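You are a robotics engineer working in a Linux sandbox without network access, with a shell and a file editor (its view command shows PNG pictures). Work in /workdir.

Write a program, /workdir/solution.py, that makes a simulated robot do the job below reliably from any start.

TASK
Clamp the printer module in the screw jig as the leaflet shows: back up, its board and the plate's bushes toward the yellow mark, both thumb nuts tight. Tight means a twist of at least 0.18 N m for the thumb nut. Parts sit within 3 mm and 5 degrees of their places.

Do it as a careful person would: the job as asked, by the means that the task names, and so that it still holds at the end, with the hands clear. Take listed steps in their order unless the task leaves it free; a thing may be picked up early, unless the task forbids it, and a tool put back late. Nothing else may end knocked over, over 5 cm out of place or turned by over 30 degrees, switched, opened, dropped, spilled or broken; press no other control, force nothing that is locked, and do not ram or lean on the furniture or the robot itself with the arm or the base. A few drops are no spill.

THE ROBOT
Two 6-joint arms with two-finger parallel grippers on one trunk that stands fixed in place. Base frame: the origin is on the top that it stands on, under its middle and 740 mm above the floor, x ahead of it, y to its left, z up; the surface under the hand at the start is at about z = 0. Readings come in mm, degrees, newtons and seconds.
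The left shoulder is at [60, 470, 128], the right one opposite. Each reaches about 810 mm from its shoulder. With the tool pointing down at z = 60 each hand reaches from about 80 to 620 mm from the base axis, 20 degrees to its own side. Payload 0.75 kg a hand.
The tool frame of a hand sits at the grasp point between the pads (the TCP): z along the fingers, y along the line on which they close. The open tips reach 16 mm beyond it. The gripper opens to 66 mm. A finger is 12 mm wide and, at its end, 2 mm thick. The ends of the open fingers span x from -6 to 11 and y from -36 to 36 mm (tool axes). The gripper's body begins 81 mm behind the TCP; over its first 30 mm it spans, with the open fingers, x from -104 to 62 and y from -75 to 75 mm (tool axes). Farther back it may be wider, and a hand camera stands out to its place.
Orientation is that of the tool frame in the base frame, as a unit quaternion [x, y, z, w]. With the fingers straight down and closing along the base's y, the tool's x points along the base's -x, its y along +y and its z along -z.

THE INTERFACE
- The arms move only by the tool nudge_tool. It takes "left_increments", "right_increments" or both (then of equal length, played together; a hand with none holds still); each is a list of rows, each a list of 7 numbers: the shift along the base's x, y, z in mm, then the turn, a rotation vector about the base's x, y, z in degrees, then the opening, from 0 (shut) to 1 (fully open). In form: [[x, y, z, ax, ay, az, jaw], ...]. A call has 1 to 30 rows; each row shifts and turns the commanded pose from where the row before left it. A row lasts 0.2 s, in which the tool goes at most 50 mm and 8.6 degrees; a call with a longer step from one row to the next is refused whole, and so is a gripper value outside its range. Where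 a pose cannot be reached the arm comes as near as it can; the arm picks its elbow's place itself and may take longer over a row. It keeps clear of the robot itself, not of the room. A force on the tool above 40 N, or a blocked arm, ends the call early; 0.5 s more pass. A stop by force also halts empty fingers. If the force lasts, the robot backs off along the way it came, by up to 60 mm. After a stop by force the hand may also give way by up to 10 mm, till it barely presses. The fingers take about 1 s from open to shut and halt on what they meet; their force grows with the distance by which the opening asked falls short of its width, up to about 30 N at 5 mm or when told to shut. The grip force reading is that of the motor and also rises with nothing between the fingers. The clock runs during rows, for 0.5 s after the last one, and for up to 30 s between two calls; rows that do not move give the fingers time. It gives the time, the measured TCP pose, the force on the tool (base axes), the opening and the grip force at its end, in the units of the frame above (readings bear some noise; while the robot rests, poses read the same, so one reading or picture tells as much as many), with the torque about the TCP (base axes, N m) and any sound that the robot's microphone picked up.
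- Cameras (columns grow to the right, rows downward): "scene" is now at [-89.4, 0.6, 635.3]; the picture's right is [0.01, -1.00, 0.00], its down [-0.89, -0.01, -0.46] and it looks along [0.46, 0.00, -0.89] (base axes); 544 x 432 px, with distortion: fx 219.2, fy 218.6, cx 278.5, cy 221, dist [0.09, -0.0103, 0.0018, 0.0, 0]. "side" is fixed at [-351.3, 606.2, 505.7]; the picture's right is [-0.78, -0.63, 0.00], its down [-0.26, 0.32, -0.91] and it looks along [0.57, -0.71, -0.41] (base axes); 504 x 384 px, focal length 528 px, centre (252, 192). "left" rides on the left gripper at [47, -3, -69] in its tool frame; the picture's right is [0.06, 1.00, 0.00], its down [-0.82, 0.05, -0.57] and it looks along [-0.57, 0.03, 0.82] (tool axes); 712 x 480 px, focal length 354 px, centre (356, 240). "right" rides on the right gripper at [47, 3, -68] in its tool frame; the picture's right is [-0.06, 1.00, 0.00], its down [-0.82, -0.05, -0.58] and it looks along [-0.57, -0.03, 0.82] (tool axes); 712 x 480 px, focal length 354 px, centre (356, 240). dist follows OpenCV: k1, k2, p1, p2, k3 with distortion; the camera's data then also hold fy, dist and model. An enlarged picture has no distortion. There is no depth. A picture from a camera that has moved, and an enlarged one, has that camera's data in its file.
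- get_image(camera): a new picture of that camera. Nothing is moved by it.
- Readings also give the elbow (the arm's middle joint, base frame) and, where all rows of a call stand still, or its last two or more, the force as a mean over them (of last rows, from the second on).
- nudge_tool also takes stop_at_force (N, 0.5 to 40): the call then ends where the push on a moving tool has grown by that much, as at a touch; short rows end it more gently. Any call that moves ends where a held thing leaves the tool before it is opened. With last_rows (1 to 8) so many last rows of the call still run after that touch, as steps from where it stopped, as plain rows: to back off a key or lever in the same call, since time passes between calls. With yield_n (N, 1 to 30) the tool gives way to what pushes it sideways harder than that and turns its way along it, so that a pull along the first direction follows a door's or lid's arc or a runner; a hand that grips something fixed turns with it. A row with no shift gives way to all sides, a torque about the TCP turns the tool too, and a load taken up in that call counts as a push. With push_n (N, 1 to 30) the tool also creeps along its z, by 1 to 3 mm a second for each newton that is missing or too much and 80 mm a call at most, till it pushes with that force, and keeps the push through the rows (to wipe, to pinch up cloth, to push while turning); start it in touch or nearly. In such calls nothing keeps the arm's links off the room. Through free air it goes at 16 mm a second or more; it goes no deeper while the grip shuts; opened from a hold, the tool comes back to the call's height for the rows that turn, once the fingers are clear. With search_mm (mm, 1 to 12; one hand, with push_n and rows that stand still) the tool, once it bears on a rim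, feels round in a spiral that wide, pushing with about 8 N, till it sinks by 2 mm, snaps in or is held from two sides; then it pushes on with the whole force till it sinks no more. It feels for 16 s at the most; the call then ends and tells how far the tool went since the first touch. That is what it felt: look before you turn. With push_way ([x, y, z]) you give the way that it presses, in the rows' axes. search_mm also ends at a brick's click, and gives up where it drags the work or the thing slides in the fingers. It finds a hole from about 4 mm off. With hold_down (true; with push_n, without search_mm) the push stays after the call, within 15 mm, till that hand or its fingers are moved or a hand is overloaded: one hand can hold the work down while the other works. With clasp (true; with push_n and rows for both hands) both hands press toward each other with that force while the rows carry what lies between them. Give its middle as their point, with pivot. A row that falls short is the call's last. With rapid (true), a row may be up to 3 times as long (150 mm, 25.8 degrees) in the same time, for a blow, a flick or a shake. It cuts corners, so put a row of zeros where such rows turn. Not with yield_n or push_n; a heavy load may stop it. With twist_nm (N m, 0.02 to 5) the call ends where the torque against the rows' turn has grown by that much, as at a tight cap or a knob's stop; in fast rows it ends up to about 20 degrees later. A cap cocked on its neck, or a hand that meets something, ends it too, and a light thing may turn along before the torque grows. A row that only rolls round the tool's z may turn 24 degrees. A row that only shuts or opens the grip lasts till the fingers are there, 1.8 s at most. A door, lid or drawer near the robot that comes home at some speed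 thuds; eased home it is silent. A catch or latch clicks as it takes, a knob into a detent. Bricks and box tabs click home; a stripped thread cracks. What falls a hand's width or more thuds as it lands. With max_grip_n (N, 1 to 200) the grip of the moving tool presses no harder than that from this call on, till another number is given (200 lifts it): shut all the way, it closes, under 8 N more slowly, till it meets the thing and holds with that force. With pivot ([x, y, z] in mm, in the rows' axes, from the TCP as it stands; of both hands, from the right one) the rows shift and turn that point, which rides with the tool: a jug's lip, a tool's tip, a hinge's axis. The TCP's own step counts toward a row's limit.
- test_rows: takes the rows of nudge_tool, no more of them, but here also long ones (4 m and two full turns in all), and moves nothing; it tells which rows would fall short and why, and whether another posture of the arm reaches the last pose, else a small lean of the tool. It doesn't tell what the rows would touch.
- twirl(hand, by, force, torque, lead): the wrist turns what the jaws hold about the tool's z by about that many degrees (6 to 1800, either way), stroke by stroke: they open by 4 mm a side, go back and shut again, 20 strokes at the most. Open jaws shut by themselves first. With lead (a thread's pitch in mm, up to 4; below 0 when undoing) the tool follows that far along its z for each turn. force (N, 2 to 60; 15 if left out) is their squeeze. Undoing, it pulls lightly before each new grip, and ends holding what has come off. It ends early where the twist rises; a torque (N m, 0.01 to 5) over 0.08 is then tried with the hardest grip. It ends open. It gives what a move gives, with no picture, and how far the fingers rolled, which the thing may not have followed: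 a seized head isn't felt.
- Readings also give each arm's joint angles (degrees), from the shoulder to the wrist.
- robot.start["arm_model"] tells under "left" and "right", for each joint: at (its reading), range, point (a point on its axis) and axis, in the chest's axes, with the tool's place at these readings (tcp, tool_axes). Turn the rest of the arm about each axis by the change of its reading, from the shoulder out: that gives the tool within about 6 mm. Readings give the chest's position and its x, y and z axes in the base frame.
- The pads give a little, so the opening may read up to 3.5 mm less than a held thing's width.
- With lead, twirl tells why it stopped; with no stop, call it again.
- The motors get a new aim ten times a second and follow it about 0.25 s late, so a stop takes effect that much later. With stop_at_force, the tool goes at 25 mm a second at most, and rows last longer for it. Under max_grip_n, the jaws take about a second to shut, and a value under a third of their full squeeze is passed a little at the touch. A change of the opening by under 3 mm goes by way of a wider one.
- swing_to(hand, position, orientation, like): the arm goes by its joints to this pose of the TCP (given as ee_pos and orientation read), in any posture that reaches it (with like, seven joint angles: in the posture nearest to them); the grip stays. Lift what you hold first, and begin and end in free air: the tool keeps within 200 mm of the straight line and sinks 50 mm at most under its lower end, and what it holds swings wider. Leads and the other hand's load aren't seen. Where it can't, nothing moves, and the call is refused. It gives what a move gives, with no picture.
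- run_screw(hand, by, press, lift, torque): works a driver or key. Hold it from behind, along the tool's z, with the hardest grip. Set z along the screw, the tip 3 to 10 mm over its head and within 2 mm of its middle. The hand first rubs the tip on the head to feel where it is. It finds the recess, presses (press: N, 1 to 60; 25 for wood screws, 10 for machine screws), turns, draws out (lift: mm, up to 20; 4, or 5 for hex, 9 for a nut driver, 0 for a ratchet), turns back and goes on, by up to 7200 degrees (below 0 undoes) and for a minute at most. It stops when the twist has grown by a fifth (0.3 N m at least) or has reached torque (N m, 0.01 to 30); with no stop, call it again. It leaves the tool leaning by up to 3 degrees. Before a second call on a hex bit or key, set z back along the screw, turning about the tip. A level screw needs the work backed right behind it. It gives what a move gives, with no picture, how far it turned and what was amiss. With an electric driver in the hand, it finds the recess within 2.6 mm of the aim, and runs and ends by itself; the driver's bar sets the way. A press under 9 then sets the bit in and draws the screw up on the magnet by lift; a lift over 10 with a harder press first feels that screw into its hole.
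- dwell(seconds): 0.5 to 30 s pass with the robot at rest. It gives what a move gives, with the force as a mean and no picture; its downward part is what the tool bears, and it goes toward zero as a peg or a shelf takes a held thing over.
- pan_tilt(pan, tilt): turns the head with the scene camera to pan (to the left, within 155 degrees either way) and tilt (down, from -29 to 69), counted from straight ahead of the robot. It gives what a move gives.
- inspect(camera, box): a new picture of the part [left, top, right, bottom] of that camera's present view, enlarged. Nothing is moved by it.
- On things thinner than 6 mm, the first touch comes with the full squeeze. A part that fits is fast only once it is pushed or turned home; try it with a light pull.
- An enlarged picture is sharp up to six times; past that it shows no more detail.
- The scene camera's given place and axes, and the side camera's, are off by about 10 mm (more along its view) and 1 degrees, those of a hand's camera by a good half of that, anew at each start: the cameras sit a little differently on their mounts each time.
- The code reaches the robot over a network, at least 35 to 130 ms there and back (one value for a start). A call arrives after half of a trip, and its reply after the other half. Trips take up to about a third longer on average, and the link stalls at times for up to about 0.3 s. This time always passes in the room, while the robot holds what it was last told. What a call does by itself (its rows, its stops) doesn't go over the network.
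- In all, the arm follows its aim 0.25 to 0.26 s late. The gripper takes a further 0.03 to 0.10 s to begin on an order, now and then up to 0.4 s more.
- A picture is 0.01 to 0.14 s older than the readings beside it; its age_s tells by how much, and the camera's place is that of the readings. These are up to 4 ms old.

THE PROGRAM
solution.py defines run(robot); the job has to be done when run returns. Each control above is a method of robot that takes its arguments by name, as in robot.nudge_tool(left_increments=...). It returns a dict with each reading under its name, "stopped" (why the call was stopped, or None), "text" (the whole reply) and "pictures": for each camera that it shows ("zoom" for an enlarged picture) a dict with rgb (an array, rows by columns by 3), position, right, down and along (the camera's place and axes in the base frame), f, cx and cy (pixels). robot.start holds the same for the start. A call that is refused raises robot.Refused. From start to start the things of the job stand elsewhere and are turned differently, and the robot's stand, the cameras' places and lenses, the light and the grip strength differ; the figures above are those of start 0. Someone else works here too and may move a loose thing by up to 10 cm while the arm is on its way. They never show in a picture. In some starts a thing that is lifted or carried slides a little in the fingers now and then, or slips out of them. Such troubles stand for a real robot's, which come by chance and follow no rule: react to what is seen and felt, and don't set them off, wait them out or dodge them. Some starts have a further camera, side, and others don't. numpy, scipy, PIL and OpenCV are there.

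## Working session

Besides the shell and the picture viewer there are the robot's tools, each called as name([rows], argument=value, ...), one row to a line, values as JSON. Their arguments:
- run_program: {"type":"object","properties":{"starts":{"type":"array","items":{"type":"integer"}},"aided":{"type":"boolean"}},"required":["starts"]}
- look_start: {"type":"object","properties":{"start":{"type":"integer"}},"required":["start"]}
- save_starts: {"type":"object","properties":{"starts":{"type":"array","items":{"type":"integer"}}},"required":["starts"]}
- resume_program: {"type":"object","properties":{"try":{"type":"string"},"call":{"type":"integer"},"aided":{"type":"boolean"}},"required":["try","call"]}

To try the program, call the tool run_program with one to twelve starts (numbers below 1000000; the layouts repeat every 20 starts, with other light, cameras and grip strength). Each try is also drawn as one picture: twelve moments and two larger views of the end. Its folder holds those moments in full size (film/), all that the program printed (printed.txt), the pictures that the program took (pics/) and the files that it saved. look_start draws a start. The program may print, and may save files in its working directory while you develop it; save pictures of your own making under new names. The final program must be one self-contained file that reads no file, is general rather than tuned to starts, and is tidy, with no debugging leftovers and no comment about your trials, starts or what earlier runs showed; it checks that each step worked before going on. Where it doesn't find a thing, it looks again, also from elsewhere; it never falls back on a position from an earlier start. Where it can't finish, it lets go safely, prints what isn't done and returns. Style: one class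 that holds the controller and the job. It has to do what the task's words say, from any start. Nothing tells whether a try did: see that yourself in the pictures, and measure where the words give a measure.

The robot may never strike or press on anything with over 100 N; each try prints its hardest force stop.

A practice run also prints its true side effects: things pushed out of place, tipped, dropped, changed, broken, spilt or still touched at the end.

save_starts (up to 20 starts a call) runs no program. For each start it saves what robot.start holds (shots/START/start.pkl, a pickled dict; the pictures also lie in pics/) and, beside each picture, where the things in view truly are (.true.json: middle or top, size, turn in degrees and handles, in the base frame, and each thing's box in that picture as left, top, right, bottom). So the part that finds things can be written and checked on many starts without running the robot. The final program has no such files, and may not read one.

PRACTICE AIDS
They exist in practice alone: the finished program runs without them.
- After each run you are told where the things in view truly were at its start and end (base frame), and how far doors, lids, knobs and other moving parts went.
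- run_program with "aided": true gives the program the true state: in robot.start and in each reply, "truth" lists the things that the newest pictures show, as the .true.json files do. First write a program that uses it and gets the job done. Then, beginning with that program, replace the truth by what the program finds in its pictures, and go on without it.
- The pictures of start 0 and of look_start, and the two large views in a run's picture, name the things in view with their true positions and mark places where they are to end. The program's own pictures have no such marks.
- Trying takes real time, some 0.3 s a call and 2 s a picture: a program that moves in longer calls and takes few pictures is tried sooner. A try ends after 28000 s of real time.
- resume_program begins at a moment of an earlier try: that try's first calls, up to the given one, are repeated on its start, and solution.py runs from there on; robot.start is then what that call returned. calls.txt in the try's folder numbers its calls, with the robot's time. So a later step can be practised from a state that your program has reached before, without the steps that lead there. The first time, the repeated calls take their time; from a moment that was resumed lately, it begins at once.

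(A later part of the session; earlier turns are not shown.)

```bash
cd /workdir && ls && ls runs | tail -20 && wc -l src/*.py && cat build.sh
```

```text
build.sh
final.py
pics
runs
shots
solution.py
src
src_013
src_016
src_017
src_022
start0
w
022_start117
022_start119
022_start126
022_start136
022_start138
022_start146
022_start152
022_start157
023_start100
023_start103
023_start105
023_start114
023_start119
023_start157
024_start100
024_start103
024_start105
024_start114
024_start119
024_start157
   377 src/a_vis.py
     2 src/aim.py
   176 src/b_things.py
   887 src/c_job.py
     8 src/state.py
    18 src/x1.py
    51 src/x2.py
    63 src/x3.py
    14 src/x4.py
    53 src/x5.py
   164 src/z_dev.py
  1813 total
#!/bin/sh
cd /workdir
cat src/a_vis.py src/b_things.py src/c_job.py > final.py
if [ "$1" = final ]; then cp final.py solution.py; else cat final.py src/z_dev.py $1 > solution.py; fi
python3 -c "import solution"
```

```bash
cd /workdir && cat src/a_vis.py
```

```text
"""Clamps the printer module in the screw jig: nest, module, guide plate, two thumb nuts."""
from contextlib import suppress
from types import SimpleNamespace

import cv2
import numpy as np
from scipy.spatial import ConvexHull
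from scipy.spatial.transform import Rotation


# ---------------------------------------------------------------- poses (4 x 4, mm and radians)

def pose(shift=(0, 0, 0), turn=(0, 0, 0)):
    """A pose from a shift and a rotation vector."""
    t = np.eye(4)
    t[:3, :3] = cv2.Rodrigues(np.array(turn, float))[0]
    t[:3, 3] = shift
    return t


def level(x, y, z, yaw=0.0):
    """An upright pose, turned by yaw degrees."""
    return pose((x, y, z), (0, 0, np.radians(yaw)))


def pitched(degrees):
    """A pose that is turned about y."""
    return pose(turn=(0, np.radians(degrees), 0))


def inv(t):
    out = np.eye(4)
    out[:3, :3] = t[:3, :3].T
    out[:3, 3] = -t[:3, :3].T @ t[:3, 3]
    return out


def twist(t):
    """The shift and the rotation vector of a pose."""
    return np.r_[t[:3, 3], Rotation.from_matrix(t[:3, :3]).as_rotvec()]


def apply(t, points):
    return np.asarray(points, float) @ t[:3, :3].T + t[:3, 3]


def adjoint(t):
    """Carries a small motion from the frame t into the frame that t is given in."""
    out = np.zeros((6, 6))
    out[:3, :3] = out[3:, 3:] = t[:3, :3]
    out[:3, 3:] = np.cross(t[:3, 3], t[:3, :3].T).T
    return out


def spread(mm, degrees):
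    """A covariance of a pose from standard deviations, one or three each."""
    return np.diag(np.r_[np.broadcast_to(mm, 3), np.radians(np.broadcast_to(degrees, 3))] ** 2)


# ---------------------------------------------------------------- shapes, made of convex bodies

COLOURS = {"mat": (55, 130, 140), "steel": (185, 190, 195), "brown": (165, 112, 68), "red": (200, 65, 58),
           "yellow": (215, 185, 45), "black": (42, 44, 48), "white": (230, 232, 232), "bore": (105, 80, 15),
           "grey": (105, 110, 114), "brass": (240, 220, 130), "mixed": (0, 0, 0)}
MAT, MIXED = 0, len(COLOURS) - 1


def tint(rgb):
    """Colour as warmth, greenness and lightness, which change little with the light."""
    rgb = np.asarray(rgb, np.float32)
    r, g, b = rgb[..., 0], rgb[..., 1], rgb[..., 2]
    total = r + g + b + 45
    return np.stack([(r - b) / total, (g - (r + b) / 2) / total, 0.22 * np.log(total)], -1)


TINTS = tint(list(COLOURS.values()))


def box(colour, xs, ys, zs, bevel=0.0, holes=()):
    """A block, with a bevel round its top and upright holes (x, y, radius)."""
    rings = [(0, zs[0]), (0, zs[1] - bevel), (bevel, zs[1])]
    return colour, [(x, y, z) for b, z in rings for x in (min(xs) + b, max(xs) - b)
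                    for y in (min(ys) + b, max(ys) - b)], holes


def disc(colour, x, y, radius, zs, bevel=0.0, holes=(), sides=24):
    angles = np.arange(sides) * 2 * np.pi / sides
    rings = [(radius, zs[0]), (radius, zs[1] - bevel), (radius - bevel, zs[1])]
    k = 2 / (1 + np.cos(np.pi / sides))
    return colour, [(x + k * r * np.cos(a), y + k * r * np.sin(a), z) for r, z in rings for a in angles], holes


def bar(colour, xs, profile):
    """A prism along x, from the corners (y, z) of its profile."""
    return colour, [(x, y, z) for x in xs for y, z in profile], ()


def arc(y, z, radius, degrees):
    return [(y + radius * np.cos(a), z + radius * np.sin(a)) for a in np.radians(degrees)]


def shape(*bodies):
    """The planes, edges and rims of convex bodies, each given as colour, corners and holes."""
    planes, edges, rims = [], [], []
    for n, (_, corners, holes) in enumerate(bodies):
        hull = ConvexHull(np.unique(np.round(corners, 6), axis=0))
        faces = hull.equations
        planes.append(faces[np.unique(faces.round(3), axis=0, return_index=True)[1]])
        for i, (triangle, beside) in enumerate(zip(hull.simplices, hull.neighbors)):
            for k, j in enumerate(beside):
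                if i < j and faces[i, :3] @ faces[j, :3] < 0.99999:
                    edges.append(np.r_[hull.points[np.delete(triangle, k)].ravel(), faces[i, :3], faces[j, :3], n])
        for x, y, radius in holes:
            for z in (hull.min_bound[2], hull.max_bound[2]):
                for a in np.arange(32) * np.pi / 16:
                    c, s = np.cos(a), np.sin(a)
                    rims.append((x + radius * c, y + radius * s, z, -s, c, 0, n, radius * np.pi / 16))
    return SimpleNamespace(planes=planes, edges=np.array(edges), rims=np.reshape(rims, (-1, 8)),
                           colours=np.array([list(COLOURS).index(body[0]) for body in bodies]),
                           corners=np.vstack([body[1] for body in bodies]), holes=[body[2] for body in bodies])


def cast(model, at, rays):
    """Depth and colour of what rays from the camera meet first on a shape that is at this pose."""
    eye, rays = inv(at)[:3, 3], np.float32(at[:3, :3].T @ rays.T)
    nearness, colour = np.full(rays.shape[1], 1e-9, np.float32), np.full(rays.shape[1], MAT)
    for planes, own, holes in zip(model.planes, model.colours, model.holes):
        gaps = planes[:, :3] @ eye + planes[:, 3] + 1e-9
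        crossing = np.float32(planes[:, :3] / -gaps[:, None]) @ rays
        enter, leave = crossing[gaps > 0].min(0, initial=1), crossing[gaps < 0].max(0, initial=1e-9)
        hit = (enter > leave) & (enter > nearness)
        for x, y, radius in holes:
            ends = [np.hypot(*((eye[:2] - (x, y))[:, None] + rays[:2, hit] / end[hit])) for end in (enter, leave)]
            hit[hit] = np.maximum(*ends) > radius
        nearness[hit], colour[hit] = enter[hit], own
    return 1 / nearness, colour


# ---------------------------------------------------------------- pictures

def prepare(picture):
    """A picture without distortion, with its tints and the camera's pose as given."""
    rgb, f, centre = np.asarray(picture["rgb"]), picture["f"], np.array([picture["cx"], picture["cy"]], float)
    if picture.get("dist") is not None:
        lens = np.array([[f, 0, centre[0] - 0.5], [0, picture.get("fy", f), centre[1] - 0.5], [0, 0, 1]])
        ideal = lens.copy()
        ideal[1, 1] = f
        rgb = cv2.undistort(rgb, lens, np.array(picture["dist"], float), None, ideal)
    given = np.eye(4)
    given[:3, :3] = Rotation.from_matrix(np.c_[picture["right"], picture["down"], picture["along"]]).as_matrix()
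    given[:3, 3] = picture["position"]
    smooth = cv2.GaussianBlur(rgb.astype(np.float32), (0, 0), 0.6)
    return SimpleNamespace(rgb=smooth, tints=tint(smooth), f=f, centre=centre - 0.5, given=given,
                           size=np.array(rgb.shape[1::-1]))


def project(view, points):
    return view.centre + view.f * points[..., :2] / np.maximum(points[..., 2:], 1.0)


def rays_of(view, pixels):
    return np.c_[(pixels - view.centre) / view.f, np.ones(len(pixels))]


def sample(image, pixels):
    pixels = pixels.astype(np.float32)
    return cv2.remap(image, pixels[..., 0], pixels[..., 1], cv2.INTER_LINEAR, borderMode=cv2.BORDER_REPLICATE)


def outline(view, model, at, others=(), step=4.0):
    """Points of a shape, in its own frame, where the view must show a border between two colours.

    others may hide it: each a shape, its pose, and whether that is given in this shape's frame or the camera's."""
    eye = inv(at)[:3, 3]
    e = model.edges
    e = e[np.sum((e[:, :3] - eye) * e[:, 6:9], 1) * np.sum((e[:, :3] - eye) * e[:, 9:12], 1) < 0]
    run = e[:, 3:6] - e[:, :3]
    length = np.linalg.norm(run, axis=1)
    pitch = step * max(apply(at, model.corners)[:, 2].mean(), 40) / view.f
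    marks = np.arange(pitch / 2, length.sum(), pitch)
    k = np.searchsorted(np.cumsum(length), marks)
    rims = model.rims[::max(1, int(pitch / model.rims[0, 7]))] if len(model.rims) else model.rims
    points = np.r_[e[k, 3:6] - run[k] * ((np.cumsum(length)[k] - marks) / length[k])[:, None], rims[:, :3]]
    along = np.r_[run[k] / length[k, None], rims[:, 3:6]]
    own = model.colours[np.r_[e[k, 12], rims[:, 6]].astype(int)]

    seen = apply(at, points)
    pixels = project(view, seen)
    keep = (seen[:, 2] > 15) & np.all((pixels > 4) & (pixels < view.size - 5), 1) & (own != MIXED)
    points, along, own, seen, pixels = points[keep], along[keep], own[keep], seen[keep], pixels[keep]
    normals = (project(view, apply(at, points + 0.05 * along)) - pixels)[:, ::-1] * (1, -1)
    normals /= np.linalg.norm(normals, axis=1)[:, None] + 1e-12

    rays = rays_of(view, (pixels[:, None] + normals[:, None] * np.c_[[-2.5, -0.4, 0.4, 2.5]]).reshape(-1, 2))
    depth, colour = cast(model, at, rays)
    mine = colour != MAT
    for other, there, rides in others:
        d, c = cast(other, at @ there if rides else there, rays)
        mine &= d >= depth
        colour, depth = np.where(d < depth, c, colour), np.minimum(d, depth)
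    colour, depth, mine = colour.reshape(-1, 4), depth.reshape(-1, 4), mine.reshape(-1, 4)
    flip = colour[:, 1] != own
    for table in (colour, depth, mine):
        table[flip] = table[flip, ::-1]
    normals[flip] *= -1
    keep = ((colour[:, 0] == own) & (colour[:, 1] == own) & mine[:, 1] & (colour[:, 2] == colour[:, 3])
            & (colour[:, 2] != own) & (colour[:, 2] != MIXED) & (depth[:, 2] > seen[:, 2] - 2)
            & (depth[:, 1] > seen[:, 2] - 8))
    change = TINTS[colour[keep, 2]] - TINTS[own[keep]]
    return SimpleNamespace(points=points[keep], normals=normals[keep], inside=own[keep], outside=colour[keep, 2],
                           change=change / np.sum(change ** 2, 1)[:, None])


def borders(view, line, at, reach):
    """Where the picture shows each point's border, within reach pixels, and whether it shows one."""
    pixels = project(view, apply(at, line.points))
    half = int(2 * reach) + 8
    offsets = np.arange(-half, half + 1) / 2
    spots = pixels[:, None] + line.normals[:, None] * offsets[:, None]
    sideways = line.normals[:, None, ::-1] * (1, -1)
    rgb = sum(sample(view.rgb, spots + k * sideways) for k in (-1, 0, 1)) / 3
    profile = np.sum(tint(rgb) * line.change[:, None], 2)
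    rise = profile[:, 8:] - profile[:, :-8]
    sharp = np.linalg.norm(rgb[:, 2:] - rgb[:, :-2], axis=2)
    before, peak, after = sharp[:, 2:-4], sharp[:, 3:-3], sharp[:, 4:-2]
    offsets = offsets[4:-4]
    score = np.clip(rise, 0, 0.7) * np.sqrt(peak) * np.exp(-0.5 * (offsets / reach) ** 2)
    score *= (peak >= before) & (peak > after) & (rise > 0.15) & (peak > 4)
    rows, best = np.arange(len(pixels)), score.argmax(1)
    a, b, c = before[rows, best], peak[rows, best], after[rows, best]
    shift = offsets[best] + 0.25 * (a - c) / np.minimum(a - 2 * b + c, -1e-6)
    found = score[rows, best] > 0
    return pixels + line.normals * np.where(found, shift, 0)[:, None], found


def slopes(view, line, at):
    """How far each point's border moves across itself in the picture with each motion of the shape."""
    seen = apply(at, line.points)
    pull = np.c_[line.normals, -np.sum(line.normals * seen[:, :2], 1) / seen[:, 2]]
    pull = pull * (view.f / seen[:, 2:]) @ at[:3, :3]
    return np.c_[pull, np.cross(line.points, pull)]


def fit(view, model, guess, doubt, others):
    """The pose of a shape in the camera's frame that fits the picture's borders, with its information.

    doubt is the covariance of guess in the shape's frame."""
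    at, prior = rough(view, model, guess, doubt, others), np.linalg.inv(doubt)
    for span in (6, 4, 2.5):
        line = outline(view, model, at, others, step=6.0 if span > 4 else 4.0)
        if len(line.points) < 8:
            return SimpleNamespace(at=at, support=0.0, count=0)
        target, found = borders(view, line, at, span)
        for scale in (span / 2, span / 3, span / 5, span / 6):
            miss = np.sum((target - project(view, apply(at, line.points))) * line.normals, 1)
            slope = slopes(view, line, at)
            weight = found / (1 + (miss / scale) ** 2) ** 2 / (3 * scale) ** 2
            info = slope.T * weight @ slope
            step = np.linalg.solve(info + prior, slope.T @ (weight * miss) - prior @ twist(inv(guess) @ at))
            at = at @ pose(step[:3], step[3:])
    good = found & (np.abs(miss) < 1.5)
    share, worth = np.minimum(1, 30 / np.bincount(line.inside)[line.inside]), min(1, 80 / len(good))
    return SimpleNamespace(at=at, info=worth * info, pull=worth * (info + prior) @ twist(inv(guess) @ at),
                           support=np.average(good, weights=share), count=int(good.sum()))


def rough(view, model, guess, doubt, others):
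    """The pose, among many drawn from the doubt about guess, that brings the outline nearest to its borders."""
    chance, best, cloud = np.random.default_rng(0), np.zeros(6), 3 * doubt
    for _ in range(7):
        line = outline(view, model, guess @ pose(best[:3], best[3:]), others, step=9.0)
        if len(line.points) < 8:
            break
        draws = np.r_[[best], chance.multivariate_normal(best, cloud, 700)]
        moved = line.points @ Rotation.from_rotvec(draws[:, 3:]).as_matrix().transpose(0, 2, 1) + draws[:, None, :3]
        pixels = project(view, apply(guess, moved))
        scatter = np.median(np.linalg.norm(pixels - pixels[0], axis=2))
        if scatter < 3:
            break
        gap = np.clip(scatter / 4, 2, 14)
        blurred = cv2.GaussianBlur(view.tints, (0, 0), gap / 2)
        rise = sample(blurred, pixels + gap * line.normals) - sample(blurred, pixels - gap * line.normals)
        far = np.sum(draws @ np.linalg.inv(doubt) * draws, 1)
        order = np.argsort(0.004 * far - np.clip(np.sum(rise * line.change, 2), -0.3, 0.8).mean(1))
        best, cloud = draws[order[0]], np.cov(draws[order[:25]].T) + 0.03 * cloud
    return guess @ pose(best[:3], best[3:])


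def stud_top(view, at, middle):
    """Like a fit, for the flat top of a bright stud: an even disc, bordered all round, near this point of a shape."""
    steps, angles = np.arange(-5, 5.1, 0.2), np.arange(24) * np.pi / 12
    shifts = np.array([(x, y, 0) for x in steps for y in steps if np.hypot(x, y) < 5])
    ring = np.c_[np.cos(angles), np.sin(angles), 0 * angles]
    core, inside, outside = [sample(view.rgb, project(view, apply(at, middle + shifts[:, None] + radius * ring)))
                             for radius in (0.6, 1.4, 2.4)]
    uneven = np.linalg.norm(inside - core.mean(1, keepdims=True), axis=2).mean(1)
    score = np.log(np.linalg.norm(outside - inside, axis=2) + 1).mean(1) - np.log(uneven + 10)
    best, ray = shifts[score.argmax()], middle - inv(at)[:3, 3]
    rival = score[np.linalg.norm(shifts - best, axis=1) > 1.5].max()
    slope = np.c_[np.eye(2), -ray[:2] / ray[2]] @ adjoint(pose(-middle))[:3]
    return SimpleNamespace(info=slope.T @ slope / 0.2 ** 2, pull=slope.T @ best[:2] / 0.2 ** 2,
                           good=score.max() > max(rival + 0.15, 0.9))


def colours_in(rgb, shown=True):
    """For each colour, where a picture shows it."""
    hue, strength, light = cv2.split(cv2.cvtColor(rgb, cv2.COLOR_RGB2HSV))
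    mat = shown & (hue > 150) & (hue < 215) & (strength > 0.12)
    usual = np.median(light[mat]) if mat.any() else 128
    masks = {"mat": mat & ((strength > 0.4) | (light > 0.9 * usual)),
             "white": (strength < 0.25) & (light > 0.9 * usual),
             "black": (strength < 0.45) & (light < 0.9 * usual),
             "red": ((hue > 340) | (hue < 14)) & (strength > 0.3),
             "brown": (hue > 14) & (hue < 42) & (strength > 0.2),
             "yellow": (hue > 42) & (hue < 90) & (strength > 0.2) & (light > 0.6 * usual)}
    glare = (hue > 35) & (hue < 150) & (strength > 0.03) & (light > 1.1 * usual)
    masks["brass"] = masks["yellow"] | glare
    return {colour: (mask & shown).astype(np.float32) for colour, mask in masks.items()}


def matches(view, camera, model, spot, attitudes, floor):
    """For each attitude, the pose near the spot in which a shape's colours cover the view's best; the best first."""
    middle = (model.corners.min(0) + model.corners.max(0)) / 2
    radius = np.linalg.norm(model.corners - middle, axis=1).max()
    seen, half = apply(inv(camera), spot), 30 + int(30 * min(1, 50 / radius))
    cell = view.f * radius / seen[2] / 29
    grid = project(view, seen) + cell * np.dstack(np.mgrid[-half:half + 1, -half:half + 1][::-1])
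    masks = {colour: sample(cv2.GaussianBlur(mask, (0, 0), cell / 3), grid)
             for colour, mask in colours_in(view.rgb).items()}
    masks["steel"], masks["mixed"] = masks["white"], (1 - masks["mat"]) / 2
    merits = {n: 1.5 * masks.get(colour, masks["mixed"]) - 0.5 * masks["mat"] - 0.5
              for n, colour in enumerate(COLOURS) if n in model.colours}

    def stand(attitude, pixel):
        ray = camera[:3, :3] @ rays_of(view, pixel[None])[0]
        height = floor + model.corners[:, 2].min() - apply(attitude, model.corners - middle)[:, 2].min()
        return pose(camera[:3, 3] + ray * (height - camera[2, 3]) / ray[2]) @ attitude @ pose(-middle)

    rays, found = rays_of(view, grid[half - 30:half + 31, half - 30:half + 31].reshape(-1, 2)), []
    for attitude in attitudes:
        stencil = cast(model, inv(camera) @ stand(attitude, grid[half, half]), rays)[1].reshape(61, 61)
        score = sum(cv2.matchTemplate(merit, np.float32(stencil == n), cv2.TM_CCORR) for n, merit in merits.items())
        _, best, _, (column, row) = cv2.minMaxLoc(score)
        found.append((best, stand(attitude, grid[row + 30, column + 30])))
    return [at for best, at in sorted(found, key=lambda entry: -entry[0]) if best > 0]


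GRID = 3.0
TABLE = np.stack(np.meshgrid(np.arange(-60, 660, GRID), np.arange(-600, 600, GRID), indexing="ij"), -1)


def table_colours(view, camera):
    """For each colour, the points of the table's grid where the view shows it."""
    seen = apply(inv(camera), np.dstack([TABLE, np.full(TABLE.shape[:2], 10.0)]))
    pixels = project(view, seen)
    return colours_in(sample(view.rgb, pixels),
                      (seen[..., 2] > 20) & np.all((pixels > 0) & (pixels < view.size - 1), 2))


def patches(masks, colour, size, front=False):
    """Middles and turns of patches of this colour and size with mat round them, or in front, the likeliest first."""
    apart = (masks["mat"] + 1 - masks[colour]) / 2
    half = int(np.hypot(*size) / 2 / GRID) + 7
    offsets = GRID * np.dstack(np.mgrid[-half:half + 1, -half:half + 1])
    turns, scores = np.arange(-30, 31, 2) if front else np.arange(-90, 90, 6) if size[0] != size[1] else [0], []
    for turn in turns:
        local = offsets @ level(0, 0, 0, turn)[:2, :2]
        beyond = np.max(np.abs(local) - np.array(size) / 2, 2)
        core, ring = beyond < 0, (beyond > 7) & (beyond < 19) & ((local[..., 0] < -size[0] / 2) | (not front))
        scores.append(cv2.filter2D(masks[colour], -1, core / core.sum(), borderType=cv2.BORDER_CONSTANT)
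                      * cv2.filter2D(apart, -1, ring / ring.sum(), borderType=cv2.BORDER_CONSTANT) ** 2)
    score, found = np.max(scores, 0), []
    while len(found) < 4 and score.max() > 0.15:
        cell = np.unravel_index(score.argmax(), score.shape)
        found.append((*TABLE[cell], turns[np.argmax([s[cell] for s in scores])]))
        score[np.linalg.norm(TABLE - TABLE[cell], axis=2) < size[0]] = 0
    return found
```

```bash
cd /workdir && cat src/b_things.py
```

```text
# ---------------------------------------------------------------- the things (z up from the foot, y toward the mark)

SIDES = (-1, 1)
STUD, BED, POST_TOP, STUD_TOP = 58.0, 12.0, 49.5, 62.0

JIG = shape(
    box("steel", (-89.4, 89.4), (-59.45, 59.45), (11.3, 11.5)),
    box("yellow", (-65.1, 65.1), (44.4, 57.5), (12.7, 12.8)),
    box("mixed", (-65.1, 65.1), (57.5, 60), (11, 12.8)),
    *[("grey", [(80 * s + 4.5 * np.sin(a), 50 * r + 4.5 * np.cos(a), z) for a in np.arange(6) * np.pi / 3
                for z in (BED, 14.3)], ()) for s in SIDES for r in SIDES],
    *[disc("grey", STUD * s, 0, 6.05, (BED, 44)) for s in SIDES],
    *[disc("mixed", STUD * s, 0, radius, zs, sides=12) for s in SIDES
      for radius, zs in ((6.05, (44, POST_TOP)), (3, (POST_TOP, STUD_TOP)))])

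NEST = shape(
    box("brown", (-70, 70), (-34.85, 34.85), (0, 4.5), holes=[(STUD * s, 0, 6.9) for s in SIDES]),
    *[box("brown", (37.5 * s, 49.8 * s), (-34.85, 34.85), (4.5, 20.3), 1.7) for s in SIDES],
    *[box("brown", (24 * s, 39.5 * s), (31.2 * r, 34.85 * r), (4.5, 20.3), 1.5) for s in SIDES for r in SIDES])

CHEEK = [(-20, 2), (-27.7, 7.3), (-27.9, 15.9), (-21.7, 27.1), (-13, 32), (10.9, 32), (12.8, 25), (14, 2)]
MODULE = shape(
    bar("black", (-31, 31), arc(-5.9, 10.5, 21.7, range(40, 191, 10))),
    *[bar("black", (31 * s, 32.9 * s), CHEEK) for s in SIDES],
    box("black", (-28.4, 31.1), (12, 29.1), (4, 22.6)),
    box("black", (-35.9, -31.2), (16.1, 25.9), (9, 19.1)),
    box("steel", (-28.8, 28.8), (13.7, 15.7), (23.3, 23.8)),
    box("steel", (30.6, 34.3), (16.5, 27.3), (20.7, 23.4)),
    *[disc("yellow", 21 * s, 22.5, 2.2, (22.7, 22.8), sides=16) for s in SIDES],
    bar("yellow", (-35.8, -35.5), arc(-4, 15.1, 10, range(0, 360, 20))),
    box("white", (8, 13.9), (19.6, 26), (22.8, 25.3)),
    box("white", (-13.4, -10), (20, 22.2), (23.6, 23.9)),
    box("white", (14.1, 19.9), (31, 34), (26.5, 30.9)),
    bar("brown", (-8.2, 2.1), [(28.5, 14), (33.1, 23.8), (34.4, 30.1)]),
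    *[box("mixed", *sizes) for sizes in (
        ((-35.4, 35.5), (-20, 29), (0, 8.5)), ((-33, 33), (-27.5, -18), (0, 6)), ((-35, 35.5), (-20, 11), (8, 19)),
        ((-30.5, 30.5), (9.5, 13), (22, 26)), ((-31.2, -28.4), (12, 28.2), (4, 22.3)),
        ((31.1, 36), (16, 27), (8, 18)), ((11, 17), (28.5, 33), (19, 27)))])

PLATE = shape(
    box("red", (-70, 70), (-16, 31), (0, 6.1), holes=[(STUD * s, 0, 3.5) for s in SIDES]),
    box("black", (-15.6, 15.6), (-6.6, 6.6), (6.1, 22), 1.2),
    *[disc("steel", 21 * s, 22.55, 4.85, (6.1, 10)) for s in SIDES])

NUT = shape(disc("brass", 0, 0, 13.9, (5.5, 16), 0.3, sides=32), disc("bore", 0, 0, 3, (16, 16.1)),
            disc("mixed", 0, 0, 7, (0.2, 5.5), sides=12), disc("brass", 0, 0, 6.8, (0.1, 0.2), sides=12),
            disc("bore", 0, 0, 3, (0, 0.1)))

LEAFLET = shape(("white", [(x, y, z) for x, z in ((-10, 0), (115, 270), (190, 0)) for y in (-220, 220)], ()))
ROBOT = shape(("black", [(x - 0.15 * z, y, z) for x, y, z in disc("black", 0, 0, 48, (0, 600), sides=12)[1]], ()),
              *[disc("black", 60, 470 * s, 105, (0, 130), sides=12) for s in SIDES])

HAND = shape(box("black", (-25, 25), (-60, 60), (-81, -40)), box("black", (20, 62), (-20, 20), (-81, -55)),
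             box("black", (-30, 30), (-75, 75), (-240, -81)), box("black", (-104, 62), (-40, 40), (-240, -81)))

DOWN = pitched(180)
TIP = np.array([3.4, 0, 16])


def fingers(width):
    """The fingers in the tool's frame at this opening."""
    wedge = ([(x, y, 16) for x in (-1.5, 8.4) for y in (-0.1, 1.67)]
             + [(x, y, -30) for x in (-18.2, 17.4) for y in (4.55, 22.4)])
    root = [(x, y, -24) for x in (-17, 17) for y in (3, 21)] + [(x, y, -55) for x in (-28, 30) for y in (6, 34)]
    return shape(*[(colour, [(x, s * (width / 2 + y), z) for x, y, z in corners], ())
                   for s in SIDES for colour, corners in (("black", wedge), ("mixed", root))])


def hand_points(width):
    """Points on the outside of the hand, in the tool's frame, at this opening."""
    tips = [(TIP[0] + x * (5 + 0.28 * up) - 0.08 * up, s * (width / 2 + y), 16 - up) for up in range(0, 71, 7)
            for x in (-1, 0, 1) for y in (0.1 * up, 1.7 + 0.45 * up) for s in SIDES]
    body = [(x, y, z) for x in (-104, -60, -20, 20, 62) for y in (-75, -35, 0, 35, 75) for z in (-81, -135)
            if abs(y) < 40 or abs(x) < 30]
    return np.array(tips + body + [(60, 0, -55), (0, 0, -240)])


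def gap_to(model, points):
    """About how far the nearest of these points, in a shape's frame, is from it."""
    return min((planes[:, :3] @ points.T + planes[:, 3:]).max(0).min() for planes in model.planes)


def vagueness(view, at, others):
    """How vaguely, in mm, a view would place the studs of a jig that is at this pose behind other shapes."""
    slope = slopes(view, outline(view, JIG, at, others, step=12), at) / 3
    doubt = np.linalg.inv(slope.T @ slope + np.linalg.inv(spread((5, 5, 3), (0.7, 0.7, 2))))
    return np.sqrt(doubt[0, 0] + doubt[1, 1] + doubt[5, 5] * STUD ** 2)


def grasps(tips, turns, leans, cost=0.0):
    """Poses of the tool on a thing, each with its cost: tips at a point, turned, leaning about the closing line."""
    return [(level(*tip, turn) @ DOWN @ pitched(lean) @ pose(-TIP), cost + abs(lean) / 10)
            for tip in tips for turn in turns for lean in leans]


def lying(attitude):
    """The pose of a nut that touches the table in this attitude."""
    return raised(attitude, -apply(attitude, NUT.corners)[:, 2].min())


def tippers(tilt):
    """Grasps across the knob of a nut that is pitched by so many degrees, upright or leaning the same way."""
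    return [(pose((0, 0, 10.7)) @ pitched(lean - tilt) @ DOWN @ level(0, 0, depth, turn) @ pose(-TIP), cost)
            for lean in (0, 20, 37, 44) for depth, shallow in ((5, 0), (1.5, 0.5))
            for turn, cost in ((0, shallow), (180, shallow + 1))]


# colour and size: its patch in a picture from above; width and opening: of the fingers on it and on the way to it;
# grasps: for putting it in place; lifts: further ones, for only moving it; slant: of the fingers' way down to it;
# places: in the jig; entry: how far above its place it first may touch.
KINDS = {
    "jig": SimpleNamespace(model=JIG, colour="white", size=(180, 120)),
    "nest": SimpleNamespace(
        model=NEST, colour="brown", size=(140, 70), width=11.5, opening=32, slant=0,
        lifts=grasps([(43.7 * s, 0, 9) for s in SIDES], (90, -90), (0, 15, -15, 28, -28)),
        grasps=[grasp for s in SIDES for r in SIDES for lean in (0, 6, 12)
                for grasp in grasps([(43.7 * s, (18.2 - lean / 3) * r, 10)], [90 * r], [lean])],
        places=[level(0, 0, BED), level(0, 0, BED, 180)], entry=POST_TOP - BED),
    "module": SimpleNamespace(
        model=MODULE, colour="black", size=(64, 64), width=58, opening=66, slant=0.17, lifts=[],
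        grasps=grasps([(0, 2.3, 9)], (0, 180), (0, 10, -10, 20, -20, 28, -28)),
        places=[level(0, 0, BED + 4.5)], entry=16),
    "plate": SimpleNamespace(
        model=PLATE, colour="red", size=(140, 47), width=30.5, opening=52, slant=0, lifts=[],
        grasps=[grasp for turn, cost in ((90, 0), (-90, 1.5))
                for grasp in grasps([(0, 0, 10)], [turn], (0, 10, -10, 20, -20), cost)],
        places=[level(0, 0, POST_TOP)], entry=STUD_TOP - POST_TOP),
    "nut": SimpleNamespace(
        model=NUT, colour="brass", size=(26, 26), width=27, opening=48, slant=0,
        lifts=grasps([(0, 0, 6)], range(0, 360, 30), (15, -15, 28, -28)),
        grasps=[(level(0, 0, 20, turn) @ DOWN, 0) for turn in range(0, 360, 30)],
        places=[level(STUD * s, 0, POST_TOP + 6) for s in SIDES], entry=STUD_TOP - POST_TOP - 6),
}

UPRIGHT = [level(0, 0, 0, yaw) for yaw in range(0, 360, 10)]
TUMBLED = [level(0, 0, 0, yaw) @ pose(turn=np.radians(tilt) * np.array([np.cos(a), np.sin(a), 0]))
           for tilt in (0, 15, 35, 60, 90, 135, 180) for a in np.arange(8 if tilt % 180 else 1) * np.pi / 4
           for yaw in range(0, 360, 15)]


# ---------------------------------------------------------------- the arm's joints

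JOINTS = [0, 1, 3, 4, 5, 6]


def chain(arm, angles):
    """The tool's pose at these joint angles, and how it moves in its own frame with each joint."""
    at, slope = np.eye(4), np.zeros((6, 6))
    for j, (point, axis) in enumerate(zip(arm.points, arm.axes)):
        slope[:3, j], slope[3:, j] = at[:3, :3] @ point + at[:3, 3], at[:3, :3] @ axis
        turn = pose(turn=axis * (angles[j] - arm.rest[j]))
        turn[:3, 3] = point - turn[:3, :3] @ point
        at = at @ turn
    at = at @ arm.tool
    slope[:3] = np.cross(slope[3:].T, at[:3, 3] - slope[:3].T).T
    return at, np.r_[at[:3, :3].T @ slope[:3], at[:3, :3].T @ slope[3:]]


def solve(arm, target, angles):
    """Joint angles near these that bring the tool to the target, or None if there are none."""
    for _ in range(25):
        at, slope = chain(arm, angles)
        miss = twist(inv(at) @ target)
        if np.abs(miss).max() < 1e-5:
            return (angles + np.pi) % (2 * np.pi) - np.pi
        step = np.linalg.lstsq(slope, miss, rcond=None)[0]
        angles = angles + step / max(1, np.abs(step[:5]).max() / 0.4)
        angles[2] = max(angles[2], 0.25)
    return None


def raised(at, up, across=(0, 0)):
    """A pose after a shift along the base's axes."""
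    return pose((*across, up)) @ at
```

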